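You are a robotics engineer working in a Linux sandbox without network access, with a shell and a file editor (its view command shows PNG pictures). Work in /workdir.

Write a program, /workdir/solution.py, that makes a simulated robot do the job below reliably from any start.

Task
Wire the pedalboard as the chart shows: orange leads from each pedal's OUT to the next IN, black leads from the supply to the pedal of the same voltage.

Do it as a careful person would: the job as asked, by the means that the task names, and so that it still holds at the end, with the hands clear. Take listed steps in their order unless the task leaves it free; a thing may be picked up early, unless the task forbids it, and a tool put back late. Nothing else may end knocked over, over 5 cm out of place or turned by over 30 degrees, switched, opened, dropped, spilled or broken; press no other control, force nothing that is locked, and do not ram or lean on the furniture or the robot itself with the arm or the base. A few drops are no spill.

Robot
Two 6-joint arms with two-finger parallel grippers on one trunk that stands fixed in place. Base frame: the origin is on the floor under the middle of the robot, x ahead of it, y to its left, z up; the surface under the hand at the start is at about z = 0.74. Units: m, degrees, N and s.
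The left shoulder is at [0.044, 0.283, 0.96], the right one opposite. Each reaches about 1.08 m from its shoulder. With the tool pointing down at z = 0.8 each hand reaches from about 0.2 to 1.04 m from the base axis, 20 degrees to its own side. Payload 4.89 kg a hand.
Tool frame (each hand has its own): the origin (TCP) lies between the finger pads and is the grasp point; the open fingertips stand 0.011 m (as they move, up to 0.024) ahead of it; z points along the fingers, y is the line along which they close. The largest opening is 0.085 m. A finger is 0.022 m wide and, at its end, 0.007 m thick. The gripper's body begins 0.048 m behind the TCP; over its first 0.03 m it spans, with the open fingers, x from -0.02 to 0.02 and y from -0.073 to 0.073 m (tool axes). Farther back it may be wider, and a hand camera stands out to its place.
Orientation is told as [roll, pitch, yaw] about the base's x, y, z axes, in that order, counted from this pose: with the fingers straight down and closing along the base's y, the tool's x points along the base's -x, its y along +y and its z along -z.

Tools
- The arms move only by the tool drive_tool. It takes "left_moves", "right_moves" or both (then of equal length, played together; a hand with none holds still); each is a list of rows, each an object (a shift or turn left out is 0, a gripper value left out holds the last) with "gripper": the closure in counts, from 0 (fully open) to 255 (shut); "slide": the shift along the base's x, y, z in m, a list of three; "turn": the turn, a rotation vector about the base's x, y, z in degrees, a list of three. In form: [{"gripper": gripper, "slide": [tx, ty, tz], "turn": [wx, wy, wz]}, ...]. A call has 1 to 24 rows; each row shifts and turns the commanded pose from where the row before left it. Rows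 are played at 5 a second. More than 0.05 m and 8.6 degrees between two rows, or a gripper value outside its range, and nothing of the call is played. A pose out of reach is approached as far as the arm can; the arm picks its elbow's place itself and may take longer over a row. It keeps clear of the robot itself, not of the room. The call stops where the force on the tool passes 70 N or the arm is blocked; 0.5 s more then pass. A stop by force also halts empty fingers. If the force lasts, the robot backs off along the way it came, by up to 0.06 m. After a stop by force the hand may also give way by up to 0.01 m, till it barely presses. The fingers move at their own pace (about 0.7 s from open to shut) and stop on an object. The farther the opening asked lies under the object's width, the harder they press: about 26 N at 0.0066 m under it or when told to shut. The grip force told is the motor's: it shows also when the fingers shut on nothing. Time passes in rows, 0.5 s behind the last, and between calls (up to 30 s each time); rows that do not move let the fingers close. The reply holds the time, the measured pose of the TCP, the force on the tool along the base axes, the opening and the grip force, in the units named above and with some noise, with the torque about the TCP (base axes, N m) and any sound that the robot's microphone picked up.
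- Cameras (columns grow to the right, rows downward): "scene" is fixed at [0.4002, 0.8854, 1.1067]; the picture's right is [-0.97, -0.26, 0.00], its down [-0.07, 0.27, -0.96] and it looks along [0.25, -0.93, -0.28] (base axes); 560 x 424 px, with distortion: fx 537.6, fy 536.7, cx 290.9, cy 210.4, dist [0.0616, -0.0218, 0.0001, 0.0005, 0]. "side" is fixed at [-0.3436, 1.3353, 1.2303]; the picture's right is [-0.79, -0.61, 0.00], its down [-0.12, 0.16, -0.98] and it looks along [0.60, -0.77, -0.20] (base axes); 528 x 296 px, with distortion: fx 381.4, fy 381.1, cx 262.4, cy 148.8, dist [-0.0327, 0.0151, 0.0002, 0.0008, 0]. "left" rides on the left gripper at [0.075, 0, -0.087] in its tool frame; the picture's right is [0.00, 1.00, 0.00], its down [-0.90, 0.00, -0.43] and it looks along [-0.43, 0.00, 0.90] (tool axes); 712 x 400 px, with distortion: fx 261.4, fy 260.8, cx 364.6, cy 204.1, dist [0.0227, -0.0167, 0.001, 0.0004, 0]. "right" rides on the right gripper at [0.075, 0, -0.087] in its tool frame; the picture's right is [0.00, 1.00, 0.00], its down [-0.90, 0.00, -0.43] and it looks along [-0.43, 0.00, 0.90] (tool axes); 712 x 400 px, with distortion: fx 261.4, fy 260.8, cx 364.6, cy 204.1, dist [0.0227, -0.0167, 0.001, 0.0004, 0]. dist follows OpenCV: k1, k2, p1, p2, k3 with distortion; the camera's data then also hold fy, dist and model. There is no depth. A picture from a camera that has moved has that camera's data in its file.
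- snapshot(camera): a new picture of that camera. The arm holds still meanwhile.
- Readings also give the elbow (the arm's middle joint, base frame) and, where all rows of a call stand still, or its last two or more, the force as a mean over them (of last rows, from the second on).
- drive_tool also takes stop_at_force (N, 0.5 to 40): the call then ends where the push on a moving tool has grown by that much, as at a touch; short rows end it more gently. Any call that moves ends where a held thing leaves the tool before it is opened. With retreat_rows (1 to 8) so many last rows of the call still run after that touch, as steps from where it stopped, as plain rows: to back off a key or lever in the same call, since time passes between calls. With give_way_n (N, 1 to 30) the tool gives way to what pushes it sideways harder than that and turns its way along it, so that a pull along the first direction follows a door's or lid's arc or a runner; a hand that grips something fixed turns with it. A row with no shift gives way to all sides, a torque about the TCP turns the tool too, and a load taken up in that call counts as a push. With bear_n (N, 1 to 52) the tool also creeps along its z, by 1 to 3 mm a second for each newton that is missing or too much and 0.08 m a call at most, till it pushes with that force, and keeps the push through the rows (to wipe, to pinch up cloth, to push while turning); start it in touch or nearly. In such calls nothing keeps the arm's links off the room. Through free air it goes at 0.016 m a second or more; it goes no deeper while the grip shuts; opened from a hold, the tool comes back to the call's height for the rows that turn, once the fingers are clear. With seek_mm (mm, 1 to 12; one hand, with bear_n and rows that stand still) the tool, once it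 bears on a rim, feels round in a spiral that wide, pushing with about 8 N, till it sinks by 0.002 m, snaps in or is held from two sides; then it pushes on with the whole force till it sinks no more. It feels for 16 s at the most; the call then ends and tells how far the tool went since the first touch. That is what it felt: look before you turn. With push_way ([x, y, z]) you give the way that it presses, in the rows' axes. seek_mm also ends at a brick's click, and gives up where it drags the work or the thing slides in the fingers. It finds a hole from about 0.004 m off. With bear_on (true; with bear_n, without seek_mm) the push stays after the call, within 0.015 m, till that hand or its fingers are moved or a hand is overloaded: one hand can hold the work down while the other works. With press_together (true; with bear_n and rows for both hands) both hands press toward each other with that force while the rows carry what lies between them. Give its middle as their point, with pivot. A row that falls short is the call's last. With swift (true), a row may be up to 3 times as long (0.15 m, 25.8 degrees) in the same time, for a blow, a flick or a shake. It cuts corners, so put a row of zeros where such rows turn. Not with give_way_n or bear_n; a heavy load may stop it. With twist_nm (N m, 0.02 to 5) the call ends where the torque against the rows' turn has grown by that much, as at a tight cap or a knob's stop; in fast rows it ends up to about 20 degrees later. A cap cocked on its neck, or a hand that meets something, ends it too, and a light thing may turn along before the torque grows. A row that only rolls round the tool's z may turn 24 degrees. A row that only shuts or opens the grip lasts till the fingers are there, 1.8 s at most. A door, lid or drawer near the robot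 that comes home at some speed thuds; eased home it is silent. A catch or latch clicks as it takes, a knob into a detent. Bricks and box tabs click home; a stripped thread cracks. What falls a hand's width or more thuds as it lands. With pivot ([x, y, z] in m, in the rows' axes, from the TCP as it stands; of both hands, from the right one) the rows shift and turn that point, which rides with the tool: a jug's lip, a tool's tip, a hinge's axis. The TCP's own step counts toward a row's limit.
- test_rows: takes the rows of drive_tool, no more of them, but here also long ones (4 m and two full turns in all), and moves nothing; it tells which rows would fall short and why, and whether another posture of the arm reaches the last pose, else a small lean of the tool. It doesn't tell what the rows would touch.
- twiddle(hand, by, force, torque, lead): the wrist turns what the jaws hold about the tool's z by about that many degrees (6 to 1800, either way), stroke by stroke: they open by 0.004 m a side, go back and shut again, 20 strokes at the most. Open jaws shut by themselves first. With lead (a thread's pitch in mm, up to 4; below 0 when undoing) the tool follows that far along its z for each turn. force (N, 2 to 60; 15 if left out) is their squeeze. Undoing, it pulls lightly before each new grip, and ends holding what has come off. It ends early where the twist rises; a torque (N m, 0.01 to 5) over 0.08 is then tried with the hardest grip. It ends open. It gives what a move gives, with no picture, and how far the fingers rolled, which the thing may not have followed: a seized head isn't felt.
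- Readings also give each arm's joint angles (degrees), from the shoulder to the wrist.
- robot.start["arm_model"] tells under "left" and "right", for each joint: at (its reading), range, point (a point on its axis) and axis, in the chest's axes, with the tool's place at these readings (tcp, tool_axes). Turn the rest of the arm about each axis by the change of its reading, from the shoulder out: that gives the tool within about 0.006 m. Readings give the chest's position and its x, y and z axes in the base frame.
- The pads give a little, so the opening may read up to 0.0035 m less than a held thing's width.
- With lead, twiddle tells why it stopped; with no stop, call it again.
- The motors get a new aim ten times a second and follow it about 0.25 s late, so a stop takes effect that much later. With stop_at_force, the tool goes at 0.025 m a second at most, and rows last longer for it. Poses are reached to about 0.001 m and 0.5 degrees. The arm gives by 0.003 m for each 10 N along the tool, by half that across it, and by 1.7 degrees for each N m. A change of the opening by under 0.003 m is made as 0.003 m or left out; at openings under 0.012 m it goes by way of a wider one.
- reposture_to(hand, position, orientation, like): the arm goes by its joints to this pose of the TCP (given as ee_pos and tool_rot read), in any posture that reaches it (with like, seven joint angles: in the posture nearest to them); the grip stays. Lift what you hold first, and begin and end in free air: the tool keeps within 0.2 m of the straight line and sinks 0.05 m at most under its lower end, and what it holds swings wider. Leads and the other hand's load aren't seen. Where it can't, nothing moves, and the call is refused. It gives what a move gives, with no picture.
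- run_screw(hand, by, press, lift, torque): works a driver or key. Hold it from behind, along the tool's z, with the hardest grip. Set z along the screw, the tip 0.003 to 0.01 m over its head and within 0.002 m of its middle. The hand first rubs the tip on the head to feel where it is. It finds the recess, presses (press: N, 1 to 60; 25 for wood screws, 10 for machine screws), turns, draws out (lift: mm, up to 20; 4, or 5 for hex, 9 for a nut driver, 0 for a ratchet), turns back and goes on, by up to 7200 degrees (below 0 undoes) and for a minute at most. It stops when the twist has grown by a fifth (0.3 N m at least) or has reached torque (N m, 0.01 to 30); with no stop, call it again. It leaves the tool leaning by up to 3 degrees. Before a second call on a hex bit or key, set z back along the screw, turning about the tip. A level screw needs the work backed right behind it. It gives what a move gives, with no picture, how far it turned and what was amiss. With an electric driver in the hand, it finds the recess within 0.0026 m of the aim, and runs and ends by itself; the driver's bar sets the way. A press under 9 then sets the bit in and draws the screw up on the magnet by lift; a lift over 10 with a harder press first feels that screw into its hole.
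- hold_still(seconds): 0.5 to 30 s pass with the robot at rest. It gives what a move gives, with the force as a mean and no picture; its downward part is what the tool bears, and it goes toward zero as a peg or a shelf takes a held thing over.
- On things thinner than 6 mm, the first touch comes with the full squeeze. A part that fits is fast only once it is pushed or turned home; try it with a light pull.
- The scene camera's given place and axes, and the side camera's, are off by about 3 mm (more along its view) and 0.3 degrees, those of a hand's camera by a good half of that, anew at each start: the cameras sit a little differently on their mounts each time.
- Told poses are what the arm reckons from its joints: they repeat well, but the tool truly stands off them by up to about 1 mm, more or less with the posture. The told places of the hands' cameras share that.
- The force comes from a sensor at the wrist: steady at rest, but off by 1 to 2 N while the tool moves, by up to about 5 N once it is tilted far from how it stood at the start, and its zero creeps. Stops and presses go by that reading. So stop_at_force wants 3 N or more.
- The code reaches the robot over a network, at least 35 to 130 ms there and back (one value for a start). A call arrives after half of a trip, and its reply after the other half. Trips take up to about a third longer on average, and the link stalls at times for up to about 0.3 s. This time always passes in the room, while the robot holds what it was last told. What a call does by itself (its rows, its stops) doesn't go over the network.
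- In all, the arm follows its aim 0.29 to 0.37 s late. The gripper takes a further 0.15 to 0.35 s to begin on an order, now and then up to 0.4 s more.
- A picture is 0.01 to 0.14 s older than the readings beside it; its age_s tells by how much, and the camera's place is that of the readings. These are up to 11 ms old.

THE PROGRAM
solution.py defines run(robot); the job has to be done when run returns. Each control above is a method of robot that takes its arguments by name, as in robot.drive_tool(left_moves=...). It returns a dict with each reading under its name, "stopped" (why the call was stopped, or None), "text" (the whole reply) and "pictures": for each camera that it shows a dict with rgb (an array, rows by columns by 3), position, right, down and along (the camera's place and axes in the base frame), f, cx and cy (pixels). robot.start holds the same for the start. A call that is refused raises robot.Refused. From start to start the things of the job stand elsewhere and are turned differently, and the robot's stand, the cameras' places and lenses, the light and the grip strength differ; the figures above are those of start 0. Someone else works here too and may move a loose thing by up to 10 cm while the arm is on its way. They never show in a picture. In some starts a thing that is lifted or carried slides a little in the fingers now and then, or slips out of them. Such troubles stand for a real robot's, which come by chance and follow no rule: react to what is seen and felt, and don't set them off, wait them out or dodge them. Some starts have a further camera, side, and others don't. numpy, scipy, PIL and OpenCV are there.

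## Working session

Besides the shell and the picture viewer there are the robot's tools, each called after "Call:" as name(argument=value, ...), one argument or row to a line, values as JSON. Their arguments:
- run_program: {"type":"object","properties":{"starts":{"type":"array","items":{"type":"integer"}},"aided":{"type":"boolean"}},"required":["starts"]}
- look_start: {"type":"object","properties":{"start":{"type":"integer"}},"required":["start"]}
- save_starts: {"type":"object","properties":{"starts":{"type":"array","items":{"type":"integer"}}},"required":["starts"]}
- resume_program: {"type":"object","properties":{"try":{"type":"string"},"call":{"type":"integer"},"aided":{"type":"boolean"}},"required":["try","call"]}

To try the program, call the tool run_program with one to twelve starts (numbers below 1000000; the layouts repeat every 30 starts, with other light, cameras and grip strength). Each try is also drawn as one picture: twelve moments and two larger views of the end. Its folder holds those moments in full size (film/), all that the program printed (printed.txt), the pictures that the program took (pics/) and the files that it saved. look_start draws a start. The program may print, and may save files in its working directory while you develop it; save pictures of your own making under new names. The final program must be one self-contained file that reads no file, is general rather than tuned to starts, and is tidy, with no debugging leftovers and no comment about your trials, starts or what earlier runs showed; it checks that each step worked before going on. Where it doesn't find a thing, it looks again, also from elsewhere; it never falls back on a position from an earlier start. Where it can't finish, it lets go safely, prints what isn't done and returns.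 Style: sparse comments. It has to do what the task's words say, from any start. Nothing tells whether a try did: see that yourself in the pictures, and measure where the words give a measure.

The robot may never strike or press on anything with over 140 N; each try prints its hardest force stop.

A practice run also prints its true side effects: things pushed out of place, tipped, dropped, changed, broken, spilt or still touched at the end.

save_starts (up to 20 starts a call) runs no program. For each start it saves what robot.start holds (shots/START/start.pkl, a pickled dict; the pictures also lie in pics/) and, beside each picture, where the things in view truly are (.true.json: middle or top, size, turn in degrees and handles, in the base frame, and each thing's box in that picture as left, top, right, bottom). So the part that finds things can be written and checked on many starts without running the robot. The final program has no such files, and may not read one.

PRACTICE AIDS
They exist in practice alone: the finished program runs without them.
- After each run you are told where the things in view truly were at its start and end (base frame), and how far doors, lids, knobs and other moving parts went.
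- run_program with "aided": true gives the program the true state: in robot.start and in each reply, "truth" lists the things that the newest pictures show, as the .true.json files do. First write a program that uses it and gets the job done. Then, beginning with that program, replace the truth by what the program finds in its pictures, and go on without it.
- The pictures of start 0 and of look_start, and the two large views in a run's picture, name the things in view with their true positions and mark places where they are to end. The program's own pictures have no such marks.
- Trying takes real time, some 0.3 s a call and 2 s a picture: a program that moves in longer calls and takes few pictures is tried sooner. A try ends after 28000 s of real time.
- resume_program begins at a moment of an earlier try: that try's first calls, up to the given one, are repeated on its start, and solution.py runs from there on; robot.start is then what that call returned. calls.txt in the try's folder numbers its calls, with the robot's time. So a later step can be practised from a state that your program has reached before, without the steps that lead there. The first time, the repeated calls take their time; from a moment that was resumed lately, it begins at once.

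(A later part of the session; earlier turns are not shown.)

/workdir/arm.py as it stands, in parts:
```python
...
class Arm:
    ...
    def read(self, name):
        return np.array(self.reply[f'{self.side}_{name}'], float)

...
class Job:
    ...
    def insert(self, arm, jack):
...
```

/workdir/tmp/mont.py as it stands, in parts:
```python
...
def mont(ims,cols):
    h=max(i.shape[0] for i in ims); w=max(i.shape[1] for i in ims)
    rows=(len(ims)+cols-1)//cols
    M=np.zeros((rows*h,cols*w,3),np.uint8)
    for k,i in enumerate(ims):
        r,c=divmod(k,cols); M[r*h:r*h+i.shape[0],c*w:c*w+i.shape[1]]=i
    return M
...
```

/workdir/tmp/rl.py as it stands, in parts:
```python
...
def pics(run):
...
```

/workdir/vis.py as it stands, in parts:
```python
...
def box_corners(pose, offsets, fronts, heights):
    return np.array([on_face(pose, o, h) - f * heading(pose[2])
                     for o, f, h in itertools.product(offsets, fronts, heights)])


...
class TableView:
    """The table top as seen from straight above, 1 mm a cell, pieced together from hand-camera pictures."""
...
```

```bash
cd /workdir && cat arm.py
```

```text
FINGERTIP = 0.0243
GRIP_BACK = 0.016
CARRY = TABLE + 0.076
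HOVER = TABLE + 0.13
OPEN, READY, AJAR, SHUT = 0, 170, 190, 255
STILL = [{}]


CHART = (
    (PATCH, jack_offset('AMP', 0), jack_offset('ECHO', -1)),
    (PATCH, jack_offset('ECHO', 1), jack_offset('CHORUS', -1)),
    (PATCH, jack_offset('CHORUS', 1), jack_offset('FUZZ', -1)),
    (POWER, jack_offset('ECHO', 0), jack_offset('SUPPLY', 0)),
    (POWER, jack_offset('SUPPLY', -1), jack_offset('CHORUS', 0)),
    (POWER, jack_offset('SUPPLY', 1), jack_offset('FUZZ', 0)))


class Setback(Exception):
    """A step did not work; the hands let go and the table is looked at afresh."""


@dataclass
class Hold:
    kind: Kind
    level: float
    flip: float


class Arm:
    def __init__(self, robot, side):
        self.robot, self.side = robot, side
        self.sign = 1 if side == 'left' else -1
        self.reply = robot.start
        self.mount = np.zeros(3)
        self.yaw, self.pitch = np.radians(self.read('tool_rot'))[[2, 1]]

    def read(self, name):
        return np.array(self.reply[f'{self.side}_{name}'], float)

    @property
    def place(self):
        return self.read('ee_pos')

    @property
    def width(self):
        return float(self.read('grip_width'))

    def reaches(self, place):
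        return np.hypot(place[0] - 0.06, place[1] - 0.42 * self.sign) < 0.88 and np.hypot(*place[:2]) > 0.27

    def wrist_yaw(self, place, yaw):
        """The yaw as the wrist has to wind to it there, or None where the wrist cannot."""
        straight = np.arctan2(place[1] - 0.283 * self.sign, place[0] - 0.044)
        turn = wrap(yaw - straight)
        return straight + turn if abs(turn) < np.radians(158) else None

    def rows(self, place, yaw=None, pitch=0.0, step=0.048):
        now = Rotation.from_euler('xyz', self.read('tool_rot'), degrees=True)
        start = self.yaw + wrap(now.as_euler('xyz')[2] - self.yaw)
        self.yaw = self.yaw if yaw is None else yaw
        shift = place - self.place
        swing = abs(self.yaw - start) + abs(pitch - now.as_euler('xyz')[1])
        count = int(np.ceil(max(np.linalg.norm(shift) / step, swing / np.radians(8), 1)))
        tilts = np.linspace(now.as_euler('xyz')[:2], [0, pitch], count + 1)
        poses = Rotation.from_euler('xyz', np.column_stack([tilts, np.linspace(start, self.yaw, count + 1)]))
        turns = (poses[1:] * poses[:-1].inv()).as_rotvec(degrees=True)
        return [{'slide': (shift / count).tolist(), 'turn': turn.tolist()} for turn in turns]

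    def drive(self, rows, **options):
        for i in range(0, len(rows), 24):
            self.reply = self.robot.drive_tool(**{self.side + '_moves': rows[i:i + 24]}, **options)
            if self.reply['stopped']:
                return False
        return True

    def go(self, place, yaw=None, pitch=0.0, step=0.048, grip=None, **options):
        rows = self.rows(place, yaw, pitch, step)
        if grip is not None:
            rows[0]['gripper'] = grip
        return self.drive(rows + STILL, **options)

    def shift(self, way, step=0.003, **options):
        count = max(1, int(np.ceil(np.linalg.norm(way) / step)))
        return self.drive([{'slide': (way / count).tolist()}] * count, **options)

    def grip(self, closure):
        self.drive([{'gripper': closure}] + STILL)

    def look(self):
        pic = dict(self.robot.snapshot(camera=self.side)['pictures'][self.side])
        for key in ('position', 'right', 'down', 'along'):
            pic[key] = np.array(pic[key], float)
        pic['position'] = pic['position'] + self.mount @ [pic['right'], pic['down'], pic['along']]
        return pic


class Job:
    def __init__(self, robot):
        self.robot = robot
        self.arms = [Arm(robot, 'left'), Arm(robot, 'right')]
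        self.poses = {}
        self.pose = None
        self.filled = set()
        self.towed = set()
        self.leads = {PATCH: [], POWER: []}
        self.view = None
        self.held = None
        self.fuss = 0

    def at(self, offset, front, height=0.0):
        return on_face(self.pose, offset, height) - np.multiply.outer(front, heading(self.pose[2]))

    def on_board(self, place):
        """(offset along the board, distance in front of its faces) of a place."""
        way = place[..., :2] - self.pose[:2]
        return way @ heading(self.pose[2] + np.pi / 2)[:2], -way @ heading(self.pose[2])[:2]

    def move_both(self, places, pitch=0.0, grip=None):
        moves = [arm.rows(place, 0.0, pitch) for arm, place in zip(self.arms, places)]
        count = max(map(len, moves)) + 1
        for rows in moves:
            rows += STILL * (count - len(rows))
            if grip is not None:
                rows[0]['gripper'] = grip
        for i in range(0, count, 24):
            reply = self.robot.drive_tool(left_moves=moves[0][i:i + 24], right_moves=moves[1][i:i + 24])
        for arm in self.arms:
            arm.reply = reply

    def calibrate(self, near):
        """Finds how each hand camera sits from its fingers, seen twice alike over bare wood."""
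        seen = {arm: [] for arm in self.arms}
        for i in range(8):
            self.move_both([np.array([near + 0.015 * (i % 2), arm.sign * (0.2 + 0.025 * i), TABLE + 0.16])
                            for arm in self.arms], grip=OPEN)
            for arm in list(seen):
                marks = np.array(finger_marks(arm.look()))
                alike = [old for old in seen[arm] if np.abs(old - marks).max() < 0.002]
                seen[arm].append(marks)
                if alike:
                    arm.mount = mount_error((alike[0] + marks) / 2)
                    del seen[arm]
            if not seen:
                return

    def measure_board(self):
        score, rough = find_board([self.robot.start['pictures'][arm.side] for arm in self.arms])
        for x in (0.55, 0.7, 0.45):
            if score > 1.8:
                break
            self.move_both([np.array([x, arm.sign * 0.22, TABLE + 0.35]) for arm in self.arms], grip=OPEN)
            score, rough = find_board([arm.look() for arm in self.arms])
        if score <= 1.8:
            raise Setback('the pedalboard was not found')
        self.pose = rough
        self.calibrate(max(rough[0] - 0.38, 0.3))
        pics = {arm: [] for arm in self.arms}
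        for offsets in ((0.30, -0.03), (0.17, -0.17), (0.03, -0.30)):
            self.move_both([self.at(offset, 0.08, 0.115) for offset in offsets], np.radians(-35))
            for arm, offset in zip(self.arms, offsets):
                if abs(offset) < 0.2:
                    pics[arm].append(arm.look())
        for arm in self.arms:
            self.poses[arm], agreeing = fit_board(pics[arm], rough)
            print(arm.side, arm.mount.round(4), self.poses[arm].round(4), agreeing)
            if agreeing < 9:
                raise Setback('the jacks were not found')
        self.pose = np.mean(list(self.poses.values()), 0)

    def hidden(self):
        return [box_corners(self.pose, (-0.258, 0.27), (0.009, -0.3), (0, 0.016)),
                box_corners(self.pose, (-0.25, 0.262), (0.002, -0.3), (0, 0.08))]

    def survey(self, aside=0.0):
        pics = []
        for front in (-0.015, 0.27):
            self.move_both([self.at(0.27 + aside, front, 0.29), self.at(-0.2 + aside, front, 0.29)], grip=READY)
            pics += [arm.look() for arm in self.arms]
        self.read_table(pics)

    def read_table(self, pics):
        x, y = self.pose[:2]
        view = self.view = TableView(pics, (x - 0.41, y - 0.58), (x + 0.15, y + 0.62), self.hidden())
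        on_mat = ndimage.distance_transform_edt(cv2.morphologyEx(
            (view.maps[[BLACK, METAL]].max(0) > 0.5).astype('u1'), cv2.MORPH_CLOSE, disc(5))) * view.RES
        for kind in (PATCH, POWER):
            wires = [wire[1:] for wire in CHART if wire[0] is kind]
            seated = {jack: Plug(kind, view.apparent(self.at(jack, kind.shoulder, JACK_HEIGHT)), self.pose[2], jack=jack)
                      for wire in wires for jack in wire if jack in self.filled}
            plugs = [plug for plug in find_plugs(view, kind) if view.at(on_mat, plug.place[None])[0] < 0.06
                     and all(np.linalg.norm(plug.place - other.place) > 0.016 for other in seated.values())]
            open_wires = [wire for wire in wires if not self.filled.issuperset(wire)]
            anchors = [seated[jack] for wire in open_wires for jack in wire if jack in seated]
            plugs = anchors + plugs[:2 * len(open_wires) + 2 - len(anchors)]
            self.leads[kind] = pair_up(view, plugs, len(open_wires), self.leads[kind])

    def room_for(self, lead, plug, cable=0.0):
        strokes = plug.outline() + ([(lead.cable_from(plug, cable), 0.006)] if cable else [])
        return self.view.room(strokes)

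    def hindrance(self, plug):
        """0 for a plug that lies free, 1 with something beside or under it, 2 where the hand has no room."""
        offset, front = self.on_board(plug.place)
        corner = np.array([max(abs(offset - 0.006) - 0.256, 0), max(front, 0)])
        if not corner.any():
            return 2
        across = abs(np.sin(plug.yaw - self.pose[2] + np.arctan2(corner[0], corner[1]) * np.sign(offset)))
        if np.linalg.norm(corner) < 0.03 + 0.026 * across:
            return 2
        if any(abs(offset - jack) < 0.04 for jack in self.filled) and front < 0.075:
            return 2
        return int(self.view.at(self.view.room(plug.outline(), 0.6), plug.point(np.array([-0.008, 0, 0.008]))).min() < 0.019)

    def arm_for(self, plug, goal):
        """The arm to take a plug to a goal, and whether it can hold it there the right way round."""
        def fit(arm):
            return (arm.reaches(plug.place), arm.reaches(goal), arm.wrist_yaw(plug.place, plug.yaw) is not None,
                    arm.sign * (plug.place[1] + goal[1]))
        arm = max(self.arms, key=fit)
        return arm, all(fit(arm)[:3])

    def pick(self, arm, plug):
        """Takes a plug by its body from above; tells whether it sits squarely in the fingers."""
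        kind = plug.kind
        flip = 0.0 if arm.wrist_yaw(plug.place, plug.yaw) is not None else np.pi
        yaw = arm.wrist_yaw(plug.place, plug.yaw + flip)
        idle = self.arms[arm is self.arms[0]]
        idle.go(np.array([0.36, 0.5 * idle.sign, TABLE + 0.32]))
        arm.go(np.append(plug.place + 0.02 * heading(yaw)[:2], HOVER), yaw, grip=READY)
        view = TableView([arm.look()], plug.place - 0.1, plug.place + 0.1, self.hidden())
        near = [p for p in find_plugs(view, kind) if np.linalg.norm(p.place - plug.place) < 0.015]
        if not near:
            raise Setback('the plug is no longer there')
        turn = wrap(near[0].yaw - plug.yaw)
        plug.place, plug.yaw = near[0].place, near[0].yaw
        if abs(turn) > 0.5:
            raise Setback('the plug lies another way round')
        beside = view.at(view.room(plug.outline(), 0.6), plug.point(np.array([-0.008, 0, 0.008]))).min()
        spot = plug.point(kind.shoulder - GRIP_BACK)
        level = TABLE + FINGERTIP + (0.0012 if beside > 0.019 else 0.0035)
        arm.go(np.append(spot, level + 0.045), yaw + turn)
        arm.go(np.append(spot, level + 0.015))
        arm.go(np.append(spot, level), step=0.005, stop_at_force=5)
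        arm.grip(SHUT)
        print(f'  pick {arm.side} beside {beside:.3f} z {arm.place[2] - level:.4f} width {arm.width} flip {flip:.0f}')
        if arm.width < kind.radius:
            raise Setback('the fingers missed the plug')
        self.held = Hold(kind, arm.place[2], flip)
        return arm.place[2] - level < 0.0015 and abs(arm.width - 2 * kind.radius + 0.0002) < 0.001

    def carry(self, arm, place, yaw=None, force=7):
        arrived = arm.go(np.append(place[:2], CARRY), yaw, step=0.02, stop_at_force=force)
        if arm.width < self.held.kind.radius:
            raise Setback('the plug slipped out of the fingers')
        if not arrived:
            raise Setback('the cable caught')

    def lift(self, arm, force=7):
        """Raises the held plug and brings it out to where it can swing clear of the board."""
        self.carry(arm, arm.place, force=force)
        offset, front = self.on_board(arm.place)
        if front < 0.08:
            self.carry(arm, self.at(offset, 0.085), force=force)

    def put_down(self, arm):
        if arm.width > self.held.kind.radius:
            arm.go(np.append(arm.place[:2], self.held.level + 0.0005), step=0.005, stop_at_force=4)
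        self.release(arm, READY)

    def release(self, arm, closure):
        arm.grip(closure)
        self.held = None
        arm.go(np.append(arm.place[:2], HOVER + 0.03))

    def lay(self, arm, place, yaw):
        turned = [arm.wrist_yaw(place, yaw + self.held.flip + np.radians(d)) for d in (0, 25, -25, 50, -50)]
        self.carry(arm, place, next(yaw for yaw in turned if yaw is not None))
        self.put_down(arm)

    def choose_spot(self, arm, room, kind, yaw, cost):
        """The cheapest place with room for a plug and the fingers; cost is a function of (offset, front)."""
        offset, front = np.reshape(np.meshgrid(np.arange(-0.5, 0.5, 0.01), np.arange(0.08, 0.365, 0.01)), (2, -1))
        places = self.at(offset, front)[:, :2]
        total = cost(offset, front) + 10 * np.array([not arm.reaches(place) for place in places])
        for along, need in ((-kind.tail, 0.014), (0, 0.032), (kind.shoulder + kind.pin / 2, 0.014)):
            total += 12 * np.maximum(need - self.view.at(room, places + along * heading(yaw)[:2]), 0)
        return places[total.argmin()]

    def resting_cost(self, kind, first, second):
        """How badly a lead's free plug lies while its other plug goes into the first jack; 0 where it lies well."""
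        def cost(offset, front):
            aside = (offset - first) * np.sign(second - first)
            (near, far), least = ((0.08, 0.17), 0.07) if kind is PATCH else ((0.23, 0.29), 0.03)
            return (np.maximum(least - aside, 0) + np.maximum(near - front, 0) + np.maximum(front - far, 0)
                    + np.maximum(np.hypot(aside, front) - (0.25 if kind is PATCH else 0.3), 0))
        return cost

    def stage(self, arm, lead, plug, first, second, room=None):
        """Lays the held plug where it can wait for the second jack."""
        kind = plug.kind
        rest = self.resting_cost(kind, first, second)
        side = np.sign(second - first)
        best = (first + side * 0.12, 0.11) if kind is PATCH else (first + side * 0.08, 0.255)
        yaw = self.pose[2] + side * np.radians(45 if kind is PATCH else 80)
        room = self.room_for(lead, plug, 0.2) if room is None else room
        place = self.choose_spot(arm, room, kind, yaw,
                                 lambda o, f: 4 * rest(o, f) + 0.5 * np.hypot(o - best[0], f - best[1]))
        self.lay(arm, place, yaw)

    def tow(self, lead, plug, wire):
        """Draws a whole lead away from the board by one plug, so that the other comes out where it can be taken."""
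        other = lead.other(plug)
        start = other.place if other else plug.place
        room = self.view.room([stroke for end in lead.ends for stroke in end.outline()] + [(lead.cable, 0.006)])
        ways = []
        for arm, angle in itertools.product(self.arms, np.radians(np.arange(-55, 56, 5))):
            way = heading(self.pose[2] + np.pi + angle)[:2]
            drag = max(0.09 - self.on_board(start)[1], 0.03) / np.cos(angle)
            for drag in drag + np.arange(0, 0.061, 0.015):
                end, goal = start + drag * way, start + (drag + 0.365) * way
                path = start + np.linspace(0.03, drag + 0.3, 30)[:, None] * way
                cost = (20 * np.maximum(0.035 - self.view.at(room, end[None])[0], 0) + 2 * drag + 0.2 * abs(angle)
                        + 0.5 * np.mean(self.view.at(room, path, 1.0) < 0.01) - 0.2 * arm.sign * (start[1] + goal[1]))
                offset, front = self.on_board(goal)
                if arm.reaches(plug.place) and arm.reaches(goal) and abs(offset) < 0.52 and front < 0.45:
                    ways.append((cost, arm, way, end, goal))
        if not ways:
            raise Setback('there is no room to draw the lead out')
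        _, arm, way, end, goal = min(ways, key=lambda choice: choice[0])
        self.pick(arm, plug)
        force = 18
        self.lift(arm, force)
        turn = np.clip(wrap(np.arctan2(way[1], way[0]) - plug.yaw), -1.5, 1.5)
        yaw = next(arm.yaw + part * turn for part in (1, 0.8, 0.6, 0.4, 0.2, 0)
                   if not part or all(abs((arm.wrist_yaw(place, arm.yaw + part * turn) or 99) - arm.yaw - part * turn) < 0.01
                                      for place in (arm.place, goal)))
        self.carry(arm, (2 * arm.place[:2] + goal) / 3, yaw, force)
        self.carry(arm, goal, force=force)
        self.towed.add(wire)
        x, y = np.indices(room.shape) * self.view.RES + self.view.low[:, None, None]
        for along in np.linspace(-0.04, 0.12, 9):
            trail = end + along * way
            room = np.minimum(room, np.hypot(x - trail[0], y - trail[1]) - 0.02)
        self.stage(arm, lead, plug, *wire[1:], room)

    def insert(self, arm, jack):
        kind = self.held.kind
        pose = self.poses[arm]
        inward = heading(pose[2])
        mouth = on_face(pose, jack) + (self.held.level - TABLE - kind.radius) * UP - (GRIP_BACK + kind.pin) * inward
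        self.carry(arm, self.at(jack, 0.1), pose[2])
        self.carry(arm, mouth - 0.009 * inward)
        if not arm.go(mouth - 0.009 * inward + 0.0005 * UP, step=0.005, stop_at_force=6):
            raise Setback('something is in the way of the jack')
        for rise in (0.0005, 0.0035, -0.0025):
            for _ in range(2):
                arm.go(mouth - 0.009 * inward + rise * UP, pose[2], step=0.005)
            rest = arm.read('ft_force') @ inward
            arm.shift((kind.pin + 0.017) * inward, step=0.003, stop_at_force=8)
            heard, log = 'snap' in arm.reply['text'], []
            while not heard:
                depth, push = (arm.place - mouth) @ inward, rest - arm.read('ft_force') @ inward
                log.append(f'{depth * 1e3:.1f}:{push:.0f}')
                if depth < kind.pin - 0.021 or depth > kind.pin + 0.008 or push > (23 if kind is PATCH else 18):
                    break
                arm.shift((0.005 if push < 5 else 0.003) * inward)
                heard = 'snap' in arm.reply['text']
            print(f'  insert {jack:.3f} rise {rise} heard {heard} depth {(arm.place - mouth) @ inward * 1e3:.1f}', *log)
            if heard:
                arm.shift(0.001 * inward)
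                arm.shift(-0.0002 * np.clip(rest - arm.read('ft_force') @ inward, 0, 20) * inward)
                self.filled.add(jack)
                self.release(arm, AJAR)
                return
            arm.shift(-((arm.place - mouth) @ inward + 0.012) * inward, step=0.005)
        raise Setback('the plug would not go in')

    def plug_in(self, lead, plug, first, second, jack):
        """Takes a plug to its jack or, if it cannot be held squarely, lays it out better."""
        arm, handy = self.arm_for(plug, self.at(jack, 0.03))
        square = self.pick(arm, plug)
        self.lift(arm)
        if handy and (square and not self.hindrance(plug) or self.fuss > 1):
            return self.insert(arm, jack)
        self.fuss += 1
        if jack == second:
            return self.stage(arm, lead, plug, first, second)
        self.stage(arm, lead, plug, second, first)

    def clear_away(self, wire):
        """Moves a black plug out from where this orange lead will hang; tells whether there was one."""
        for lead in self.leads[POWER]:
            for plug in sorted(lead.ends, key=lambda p: (self.hindrance(p), -self.on_board(p.place)[1])):
                offset, front = self.on_board(plug.place)
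                if wire[1] - 0.08 < offset < wire[2] + 0.09 and front < 0.23 and self.hindrance(plug) < 2:
                    arm, _ = self.arm_for(plug, self.at(offset, 0.33))
                    yaw = self.pose[2] + np.radians(100) * np.sign(wrap(plug.yaw - self.pose[2]))
                    place = self.choose_spot(arm, self.room_for(lead, plug, 0.15), POWER, yaw, lambda o, f: (
                        0.3 * abs(o - offset) + 0.5 * abs(f - 0.33) + 5 * np.maximum(0.26 - f, 0)))
                    print('clear', np.round((offset, front), 3), '->', np.round(self.on_board(place), 3))
                    self.pick(arm, plug)
                    self.lift(arm)
                    self.lay(arm, place, yaw)
                    return True
        return False

    def advance(self, wire):
        """Makes the next move toward having this wire of the chart in place."""
        kind, jacks = wire[0], wire[1:]
        if self.filled.intersection(jacks):
            first, second = jacks if jacks[0] in self.filled else jacks[::-1]
            lead = next(lead for lead in self.leads[kind] if any(end.jack == first for end in lead.ends))
            plug = next((end for end in lead.ends if end.jack is None), None)
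            if plug is None or self.hindrance(plug) == 2:
                raise Setback('the free plug cannot be taken')
            print('second', np.round(self.on_board(plug.place), 3), round(np.degrees(plug.yaw)), self.hindrance(plug))
            return self.plug_in(lead, plug, first, second, second)
        if kind is PATCH and self.clear_away(wire):
            return
        loose = [lead for lead in self.leads[kind] if all(end.jack is None for end in lead.ends)]
        if not loose:
            raise Setback(f'no loose {kind.name} lead was found')
        lead = min(loose, key=lambda lead: np.mean([self.on_board(end.place)[0] for end in lead.ends]))
        hindrance = {end: self.hindrance(end) for end in lead.ends}
        print(kind.name, [(np.round(self.on_board(e.place), 3).tolist(), round(np.degrees(e.yaw)), hindrance[e]) for e in lead.ends])
        if len(lead.ends) < 2 or 2 in hindrance.values() or kind is PATCH and wire not in self.towed:
            print('tow')
            return self.tow(lead, min(lead.ends, key=lambda end: (hindrance[end], -self.on_board(end.place)[1])), wire)
        cost, waiting, first, second = min(
            ((self.resting_cost(kind, *order)(*self.on_board(end.place)) + 0.02 * hindrance[end], end, *order)
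             for end in lead.ends for order in (jacks, jacks[::-1])), key=lambda choice: choice[0])
        if cost < 0.015 or self.fuss > 2:
            print('first', first)
            return self.plug_in(lead, lead.other(waiting), first, second, first)
        self.fuss += 1
        plug = max(lead.ends, key=lambda end: self.on_board(end.place)[0] - 0.1 * hindrance[end])
        print('stage')
        arm, _ = self.arm_for(plug, self.at(jacks[1], 0.2))
        self.pick(arm, plug)
        self.lift(arm)
        self.stage(arm, lead, plug, *jacks)

    def let_go(self):
        for arm in self.arms:
            if self.held and arm.place[2] < HOVER:
                offset, front = self.on_board(arm.place)
                if front < 0.1 and arm.width > self.held.kind.radius:
                    arm.go(np.append(arm.place[:2], CARRY), step=0.02, stop_at_force=7)
                    arm.go(self.at(offset, 0.11, CARRY - TABLE), step=0.02, stop_at_force=7)
                self.put_down(arm)
            elif arm.place[2] < HOVER:
                self.release(arm, READY)

    def wire_up(self):
        self.measure_board()
        stalled = 0
        while stalled < 10:
            wire = next((wire for wire in CHART if not self.filled.issuperset(wire[1:])), None)
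            if wire is None:
                break
            done = len(self.filled)
            try:
                self.survey()
                self.advance(wire)
            except Setback as setback:
                print('Setback:', setback)
                self.let_go()
            stalled += 1
            if len(self.filled) > done:
                stalled = self.fuss = 0
        self.survey()


def run(robot):
    job = Job(robot)
    job.wire_up()
    print('filled', len(job.filled))
```

View /workdir/start0/pics/000_scene.png

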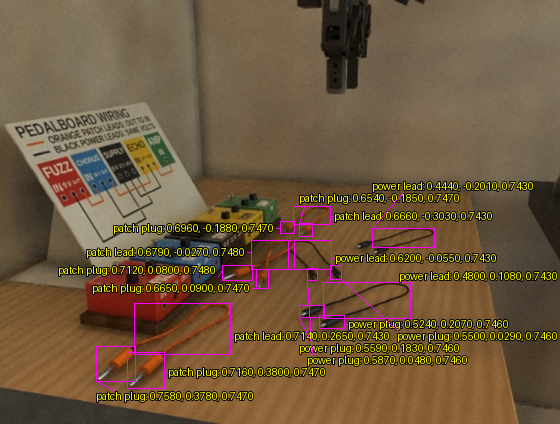

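```bash
cd /workdir && ls runs runs/011_start3 runs/011_start0 tmp && cat runs/011_start3/printed.txt && cat tmp/rl.py tmp/pics.py tmp/mont.py
```

```text
runs:
003_start0
004_start0
005_start29
005_start4
005_start7
006_start17
006_start21
006_start24
006_start4
006_start5
006_start9
007_start0
008_start0
008_start1
008_start10
008_start11
008_start2
008_start3
008_start4
008_start5
008_start6
008_start7
008_start8
008_start9
009_start0
009_start12
009_start5
010_start12
010_start3
011_start0
011_start29
011_start3
011_start7
012_start22
012_start29
012_start4
012_start7
013_start22
013_start29
013_start4
013_start7

runs/011_start0:
calls.txt
film
film.png
pics
printed.txt
solution.py

runs/011_start3:
calls.txt
film
film.png
pics
printed.txt
solution.py

tmp:
D.pkl
a.png
b.png
c.py
cam.py
ds.py
m_left_0.png
m_left_12.png
m_left_18.png
m_left_24.png
m_left_6.png
m_right_0.png
m_right_12.png
m_right_18.png
m_right_24.png
m_right_6.png
m_scene_0.png
m_scene_12.png
m_scene_18.png
m_scene_24.png
m_scene_6.png
mont.py
o_0.png
o_1.png
obs.pkl
ortho.py
pics.py
rl.py
v1.py
v10.py
v11.py
v12.py
v2.py
v3.py
v4.py
v5.py
v6.py
v7.py
v8.py
v9.py
left [ 0.0009  0.0018 -0.0011] [ 0.6805 -0.0102  0.035 ] 19
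right [-0.0013  0.0001 -0.0021] [ 0.6792 -0.0112  0.0323] 16
clear [-0.184  0.183] -> [-0.18  0.33]
  pick right beside 0.029 z -0.0007 width 0.012 flip 0
clear [-0.205  0.148] -> [-0.21  0.36]
  pick right beside 0.029 z -0.0004 width 0.012 flip 0
orange [([-0.183, 0.096], 86, 0), ([-0.189, 0.054], 86, 2)]
tow
  pick right beside 0.032 z -0.0006 width 0.014 flip 0
orange [([-0.189, 0.112], 6, 0), ([-0.07, 0.141], 45, 0)]
first -0.206
  pick right beside 0.032 z 0.0004 width 0.014 flip 0
  insert -0.206 rise 0.0005 heard True depth 30.6 19.4:-1 20.4:13 23.8:10 27.4:8
second [-0.069  0.137] 68 0
  pick right beside 0.025 z -0.0004 width 0.0136 flip 0
  insert -0.137 rise 0.0005 heard True depth 28.5 18.7:-2 18.9:12 22.3:10 25.8:9
clear [0.024 0.181] -> [0.02 0.33]
  pick left beside 0.029 z 0.0000 width 0.012 flip 0
clear [0.002 0.146] -> [-0.01  0.36]
  pick right beside 0.028 z 0.0001 width 0.012 flip 0
orange [([0.059, 0.046], 85, 2), ([0.063, 0.087], 87, 1)]
tow
  pick right beside 0.014 z 0.0005 width 0.014 flip 0
orange [([-0.073, 0.103], 9, 0), ([0.071, 0.163], 43, 0)]
first 0.075
  pick left beside 0.025 z 0.0001 width 0.0136 flip 0
  insert 0.075 rise 0.0005 heard True depth 30.6 20.5:-1 20.6:12 21.7:16 27.0:9
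second [-0.068  0.095] -40 0
  pick right beside 0.033 z -0.0003 width 0.014 flip 0
  insert -0.075 rise 0.0005 heard True depth 30.7 20.7:-1 21.2:13 25.1:10 27.9:10
orange [([0.211, 0.085], 80, 1), ([0.2, 0.044], 78, 2)]
tow
  pick left beside 0.012 z 0.0005 width 0.014 flip 0
orange [([0.238, 0.093], 79, 1), ([0.227, 0.17], 95, 0)]
first 0.137
  pick left beside 0.011 z 0.0004 width 0.014 flip 0
orange [([0.097, 0.125], 0, 0), ([0.239, 0.178], 53, 0)]
first 0.181
  pick left beside 0.020 z 0.0001 width 0.0136 flip 0
  insert 0.181 rise 0.0005 heard True depth 30.0 19.9:-2 20.1:11 24.1:9 26.6:9
second [0.077 0.095] -46 1
  pick left beside 0.013 z -0.0008 width 0.014 flip 0
second [0.083 0.125] -64 0
  pick left beside 0.033 z 0.0006 width 0.014 flip 0
  insert 0.137 rise 0.0005 heard True depth 30.6 20.7:-1 21.2:12 24.7:9 27.6:9
black [([-0.182, 0.332], 97, 1), ([-0.203, 0.362], 120, 0)]
stage
  pick right beside 0.028 z 0.0004 width 0.012 flip 0
black [([-0.028, 0.264], 107, 0), ([-0.156, 0.363], 150, 0)]
first -0.106
  pick right beside 0.026 z 0.0001 width 0.012 flip 0
  insert -0.106 rise 0.0005 heard True depth 9.9 4.7:0 5.7:11
second [-0.058  0.249] 143 0
  pick right beside 0.030 z 0.0001 width 0.012 flip 0
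  insert 0.000 rise 0.0005 heard True depth 9.0 3.2:-1 5.3:9
black [([-0.003, 0.364], 120, 0), ([0.021, 0.332], 95, 0)]
stage
  pick left beside 0.028 z 0.0000 width 0.0116 flip 0
black [([0.005, 0.362], 147, 0), ([0.053, 0.261], 82, 0)]
first -0.031
  pick right beside 0.031 z 0.0005 width 0.012 flip 0
  insert -0.031 rise 0.0005 heard True depth 8.7 3.5:-1 5.1:10
second [0.016 0.262] 113 0
  pick left beside 0.030 z 0.0008 width 0.012 flip 0
  insert 0.106 rise 0.0005 heard True depth 10.2 1.4:1 3.4:6 5.7:10
black [([0.329, 0.163], 107, 0), ([0.334, 0.119], 112, 0)]
stage
  pick left beside 0.030 z -0.0002 width 0.012 flip 0
black [([0.296, 0.164], 84, 0), ([0.115, 0.263], 128, 0)]
first 0.031
  pick left beside 0.029 z -0.0007 width 0.0116 flip 0
  insert 0.031 rise 0.0005 heard True depth 9.8 0.3:-0 3.4:7 5.3:9
second [0.11  0.262] 116 0
  pick left beside 0.029 z 0.0001 width 0.012 flip 0
  insert 0.212 rise 0.0005 heard True depth 10.9 1.7:1 4.5:8 6.6:11
filled 12
import sys,glob,json,cv2,numpy as np,pickle,time
sys.path.insert(0,'/workdir')
from mont import mont
np.set_printoptions(suppress=True,linewidth=200)
def pics(run):
    out={}
    for f in sorted(glob.glob(f'/workdir/runs/{run}/pics/*.png')):
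        try: p=json.load(open(f[:-4]+'.json'))
        except Exception: continue
        p={k:(np.array(v) if isinstance(v,list) else v) for k,v in p.items()}
        p['rgb']=cv2.imread(f)[...,::-1].copy(); out[f.split('/')[-1][:-4]]=p
    return out
import sys,cv2,glob
from mont import mont
run=glob.glob(f'/workdir/runs/{sys.argv[1]}*')[0]
fs=[f for f in sorted(glob.glob(run+'/pics/*.png')) if '/000_' not in f]
a,b=int(sys.argv[2]),int(sys.argv[3]); cols=int(sys.argv[4]) if len(sys.argv)>4 else 2
ims=[]
for k,f in list(enumerate(fs))[a:b]:
    im=cv2.imread(f)
    if 'left' in f or 'right' in f: im=im[::-1,::-1].copy()
    im=(255*(im/255.)**0.75).astype('u1')
    cv2.putText(im,f'{k} '+f.split('/')[-1],(5,15),0,0.5,(0,255,255),1); ims.append(im)
print(len(fs))
cv2.imwrite('/workdir/tmp/a.png',mont(ims,cols))
import pickle,cv2,numpy as np,sys
def mont(ims,cols):
    h=max(i.shape[0] for i in ims); w=max(i.shape[1] for i in ims)
    rows=(len(ims)+cols-1)//cols
    M=np.zeros((rows*h,cols*w,3),np.uint8)
    for k,i in enumerate(ims):
        r,c=divmod(k,cols); M[r*h:r*h+i.shape[0],c*w:c*w+i.shape[1]]=i
    return M
if __name__=='__main__':
  for cam in ['scene','left','right']:
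    for b in range(0,30,6):
        ims=[]
        for s in range(b,b+6):
            S=pickle.load(open(f'shots/{s}/start.pkl','rb'))
            im=S['pictures'][cam]['rgb'][:,:,::-1].copy()
            cv2.putText(im,str(s),(5,20),0,0.7,(0,255,255),2)
            ims.append(im)
        cv2.imwrite(f'tmp/m_{cam}_{b}.png',mont(ims,3 if cam=='scene' else 2))
```

View /workdir/runs/011_start3/film.png

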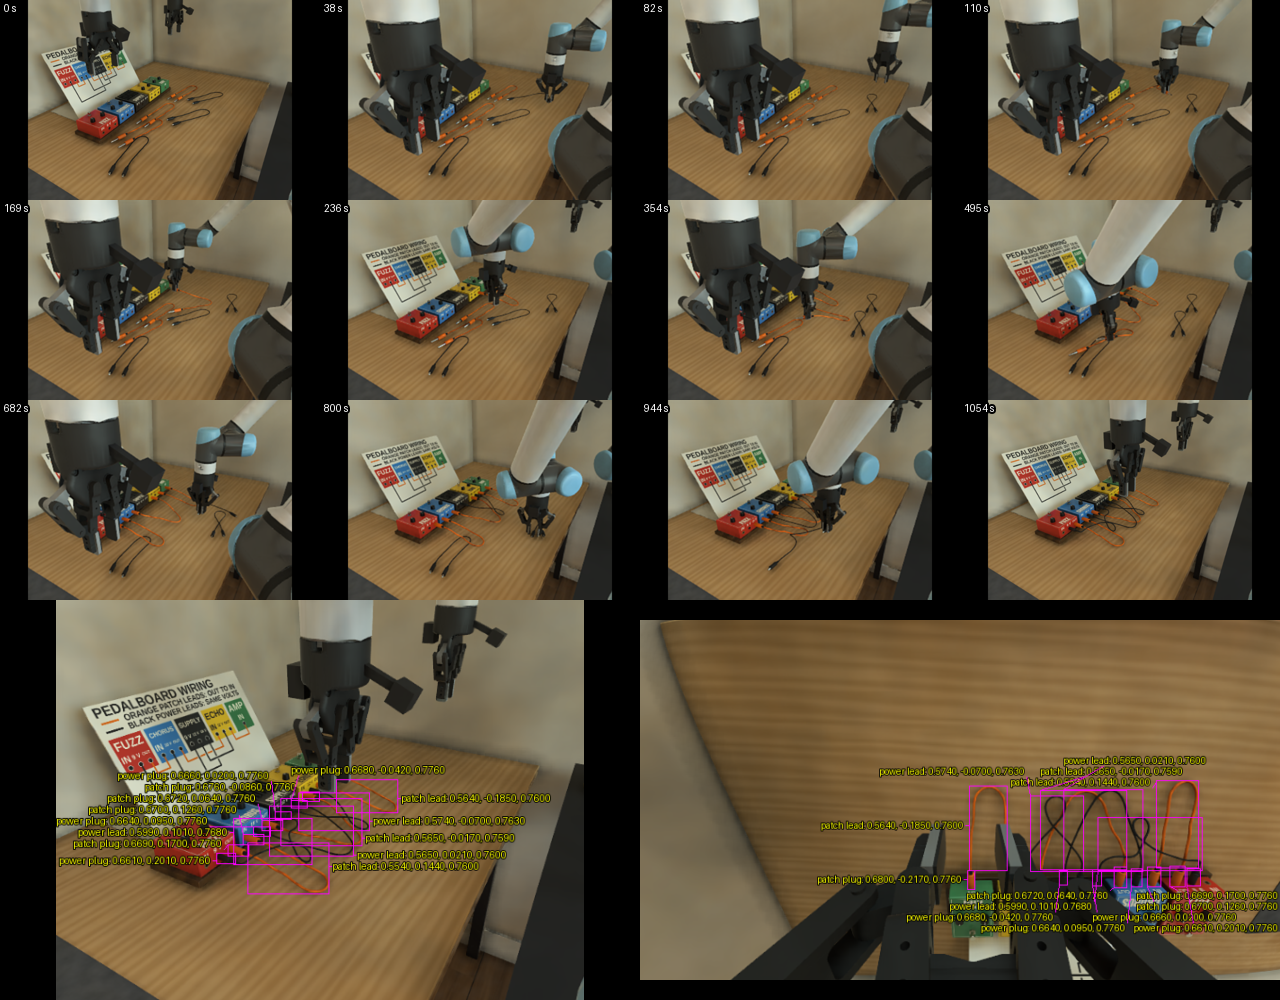

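```bash
cd /workdir && cat runs/011_start0/printed.txt | cut -c1-170 | head -70; echo ------; cat runs/011_start7/printed.txt | cut -c1-170| head -40; echo -----; cat runs/011_start29/printed.txt | cut -c1-170 | head -70
```

```text
left [ 0.0004 -0.0003  0.0016] [ 0.7367  0.0312 -0.0452] 18
right [ 0.0007  0.0001 -0.0004] [ 0.7352  0.0316 -0.0379] 17
clear [-0.164  0.21 ] -> [-0.16  0.33]
  pick right beside 0.028 z 0.0001 width 0.012 flip 0
orange [([-0.233, 0.032], 88, 2), ([-0.23, 0.074], 88, 0)]
tow
  pick right beside 0.032 z 0.0007 width 0.014 flip 0
orange [([-0.128, 0.171], 43, 0), ([-0.286, 0.122], -9, 0)]
first -0.137
  pick right beside 0.031 z -0.0003 width 0.0136 flip 0
  insert -0.137 rise 0.0005 heard False depth 3.8 3.8:-0
  insert -0.137 rise 0.0035 heard True depth 33.9 12.8:-2 13.3:11 17.1:8 17.5:14 19.9:18 23.0:18 27.8:11 31.3:10
second [-0.276  0.116] -59 0
  pick right beside 0.034 z -0.0002 width 0.014 flip 0
  insert -0.206 rise 0.0005 heard False depth 4.5 4.5:0
  insert -0.206 rise 0.0035 heard False depth 3.6 3.6:1
  insert -0.206 rise -0.0025 heard False depth 1.7 1.7:1
Setback: the plug would not go in
second [-0.226  0.097] -54 0
  pick right beside 0.033 z -0.0001 width 0.014 flip 0
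  insert -0.206 rise 0.0005 heard True depth 31.6 20.9:-2 21.5:11 25.9:9 28.4:9
clear [0.164 0.221] -> [0.16 0.33]
  pick left beside 0.029 z 0.0002 width 0.012 flip 0
clear [0.14  0.186] -> [0.13 0.36]
  pick left beside 0.029 z 0.0003 width 0.012 flip 0
clear [-0.011  0.188] -> [-0.06  0.33]
  pick left beside 0.030 z -0.0002 width 0.012 flip 0
orange [([0.047, 0.072], 100, 0), ([0.038, 0.029], 64, 2)]
tow
  pick left beside 0.031 z -0.0005 width 0.014 flip 0
clear [0.014 0.19 ] -> [-0.09  0.35]
  pick left beside 0.015 z 0.0010 width 0.0116 flip 0
orange [([-0.013, 0.217], 50, 0), ([0.03, 0.262], 63, 0)]
stage
  pick left beside 0.030 z 0.0006 width 0.014 flip 0
orange [([0.027, 0.116], 49, 1), ([0.05, 0.12], 35, 1)]
stage
  pick left beside 0.013 z 0.0098 width 0.0 flip 0
Setback: the fingers missed the plug
orange [([0.027, 0.115], 47, 1), ([0.049, 0.12], 35, 1)]
stage
  pick left beside 0.013 z 0.0099 width 0.0 flip 0
Setback: the fingers missed the plug
orange [([0.049, 0.12], 34, 1), ([0.026, 0.114], 46, 1)]
first -0.075
  pick left beside 0.013 z 0.0098 width 0.0 flip 0
Setback: the fingers missed the plug
orange [([0.027, 0.114], 46, 1), ([0.049, 0.12], 34, 1)]
first -0.075
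  pick left beside 0.012 z 0.0099 width 0.0 flip 0
Setback: the fingers missed the plug
filled 2
------
left [ 0.0006 -0.0015  0.0022] [ 0.6258 -0.0057  0.0138] 19
right [-0.0016  0.0004 -0.0002] [ 0.6271 -0.0064  0.0102] 16
clear [-0.09   0.229] -> [-0.09  0.33]
  pick right beside 0.029 z 0.0001 width 0.0119 flip 0
clear [-0.079  0.19 ] -> [-0.02  0.33]
  pick right beside 0.029 z 0.0001 width 0.0119 flip 0
orange [([-0.156, 0.042], 83, 2), ([-0.15, 0.083], 83, 0)]
tow
  pick right beside 0.032 z 0.0002 width 0.0139 flip 0
orange [([-0.11, 0.111], 44, 0), ([-0.158, 0.084], 38, 0)]
first -0.206
  pick right beside 0.031 z -0.0006 width 0.0139 flip 0
  insert -0.206 rise 0.0005 heard True depth 31.9 21.9:-2 21.6:11 25.8:9 28.4:9
second [-0.103  0.107] 48 0
  pick right beside 0.029 z -0.0002 width 0.0139 flip 0
  insert -0.137 rise 0.0005 heard True depth 30.8 20.6:-2 20.9:12 24.7:10 27.9:10
clear [0.118 0.203] -> [0.12 0.33]
  pick left beside 0.030 z 0.0002 width 0.0119 flip 0
clear [0.15  0.172] -> [0.18 0.33]
  pick left beside 0.012 z -0.0006 width 0.0119 flip 0
orange [([0.113, 0.087], 79, 1), ([0.108, 0.043], 84, 2)]
tow
  pick right beside 0.012 z -0.0004 width 0.0139 flip 0
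orange [([0.013, 0.088], 49, 0), ([0.03, 0.159], 109, 0)]
first -0.075
  pick right beside 0.032 z -0.0004 width 0.0139 flip 0
  insert -0.075 rise 0.0005 heard True depth 29.6 20.0:-2 20.0:11 24.2:9 27.1:9
Setback: the free plug cannot be taken
Setback: the free plug cannot be taken
Setback: the free plug cannot be taken
Setback: the free plug cannot be taken
Setback: the free plug cannot be taken
Setback: the free plug cannot be taken
Setback: the free plug cannot be taken
Setback: the free plug cannot be taken
Setback: the free plug cannot be taken
Setback: the free plug cannot be taken
filled 3
-----
left [ 0.     -0.0009 -0.0026] [ 0.6272 -0.0706  0.0142] 19
right [-0.0004 -0.0017 -0.0001] [ 0.6266 -0.0721  0.0143] 16
clear [-0.156  0.206] -> [-0.16  0.33]
  pick right beside 0.022 z 0.0006 width 0.0119 flip 0
clear [-0.153  0.167] -> [-0.1   0.33]
  pick right beside 0.012 z -0.0002 width 0.0119 flip 0
orange [([-0.172, 0.09], 98, 0), ([-0.169, 0.048], 98, 2)]
tow
  pick right beside 0.032 z -0.0001 width 0.0139 flip 0
orange [([-0.091, 0.111], 46, 0), ([-0.296, 0.099], -30, 0)]
first -0.206
  pick right beside 0.032 z -0.0006 width 0.0135 flip 0
  insert -0.206 rise 0.0005 heard True depth 32.8 20.6:-2 21.5:11 23.1:17 28.0:10 31.1:9
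second [-0.088  0.108] 54 0
  pick right beside 0.027 z -0.0001 width 0.0135 flip 0
  insert -0.137 rise 0.0005 heard True depth 29.9 19.8:-2 19.9:12 24.5:9 27.6:9
clear [-0.041  0.198] -> [-0.04  0.33]
  pick right beside 0.030 z 0.0001 width 0.0119 flip 0
clear [-0.029  0.157] -> [0.02 0.33]
  pick right beside 0.029 z 0.0000 width 0.0119 flip 0
orange [([0.066, 0.073], 94, 0), ([0.067, 0.031], 92, 2)]
tow
  pick left beside 0.032 z 0.0008 width 0.0139 flip 0
orange [([0.041, 0.122], 41, 1), ([0.079, 0.178], 82, 0)]
first -0.075
  pick right beside 0.032 z -0.0007 width 0.0139 flip 0
orange [([-0.049, 0.112], -37, 0), ([0.095, 0.149], 70, 0)]
first 0.075
  pick left beside 0.032 z 0.0007 width 0.0135 flip 0
  insert 0.075 rise 0.0005 heard True depth 31.9 21.6:-0 21.9:10 25.7:9 29.3:9
second [-0.022  0.117] -86 0
  pick right beside 0.033 z 0.0005 width 0.0139 flip 0
  insert -0.075 rise 0.0005 heard False depth 4.5 4.5:0
  insert -0.075 rise 0.0035 heard False depth 16.7 11.8:-1 13.7:7 15.0:11 15.6:19 16.7:26
  insert -0.075 rise -0.0025 heard False depth 4.9 4.9:1
Setback: the plug would not go in
second [-0.068  0.117] -64 0
  pick right beside 0.034 z -0.0006 width 0.0135 flip 0
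  insert -0.075 rise 0.0005 heard False depth 6.0 6.0:0
  insert -0.075 rise 0.0035 heard False depth 15.3 13.5:0 13.9:14 14.1:22 15.3:26
  insert -0.075 rise -0.0025 heard False depth 5.1 5.1:1
Setback: the plug would not go in
second [-0.056  0.098] -52 0
  pick right beside 0.033 z -0.0001 width 0.0139 flip 0
  insert -0.075 rise 0.0005 heard False depth 4.7 4.7:1
  insert -0.075 rise 0.0035 heard False depth 14.8 12.2:-1 12.5:12 13.0:22 14.8:25
  insert -0.075 rise -0.0025 heard False depth 5.2 5.2:0
Setback: the plug would not go in
second [-0.068  0.116] -59 0
  pick right beside 0.034 z -0.0002 width 0.0135 flip 0
  insert -0.075 rise 0.0005 heard True depth 32.8 22.3:-1 22.4:12 23.5:17 29.6:9
orange [([0.39, -0.021], 113, 0), ([0.375, 0.018], 114, 0)]
tow
  pick left beside 0.032 z -0.0005 width 0.0139 flip 0
Setback: no loose orange lead was found
Setback: no loose orange lead was found
Setback: no loose orange lead was found
Setback: no loose orange lead was found
Setback: no loose orange lead was found
Setback: no loose orange lead was found
Setback: no loose orange lead was found
Setback: no loose orange lead was found
Setback: no loose orange lead was found
filled 4
```

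```bash
cd /workdir && cat > tmp/maps.py <<'EOF'
import sys,re
sys.path.insert(0,'/workdir/tmp')
from rl import *
from vis import *
run=sys.argv[1]; sel=[int(a) for a in sys.argv[2].split(',')]; cols=int(sys.argv[3])
lo,hi=(float(sys.argv[4]),float(sys.argv[5])) if len(sys.argv)>4 else (-0.45,0.45)
P=pics(run)
txt=open(f'/workdir/runs/{run}/printed.txt').read().splitlines()
nums=[list(map(float,re.findall(r'-?\d+\.\d*(?:e-?\d+)?',l))) for l in txt[:2]]
pose=np.mean([n[3:6] for n in nums],0)
ks=[k for k in P if not k.startswith('000') and ('left' in k or 'right' in k)]
high=[k for k in ks if abs(P[k]['position'][2]-(0.74+0.29+0.087))<0.02]
sv=[high[i:i+4] for i in range(0,len(high),4)]
print(len(sv))
hid=[box_corners(pose,(-0.2,0.2),(-0.1,-0.3),(0,0.001))]
ims=[]
for i in sel:
    if i>=len(sv): continue
    v=TableView([P[k] for k in sv[i]],(pose[0]-0.40,pose[1]+lo),(pose[0]+0.04,pose[1]+hi),hid)
    im=(255*(np.clip(v.rgb,0,255)/255)**0.7).astype('u1')[::-1,::-1,::-1].copy()
    cv2.putText(im,str(i),(5,im.shape[0]-8),0,0.7,(0,255,255),2); ims.append(im)
cv2.imwrite('/workdir/tmp/a.png',mont(ims,cols))
EOF
python3 tmp/maps.py 011_start7 2,3,4,5,7,8,9,10 4 -0.33 0.2
```

```text
20
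```

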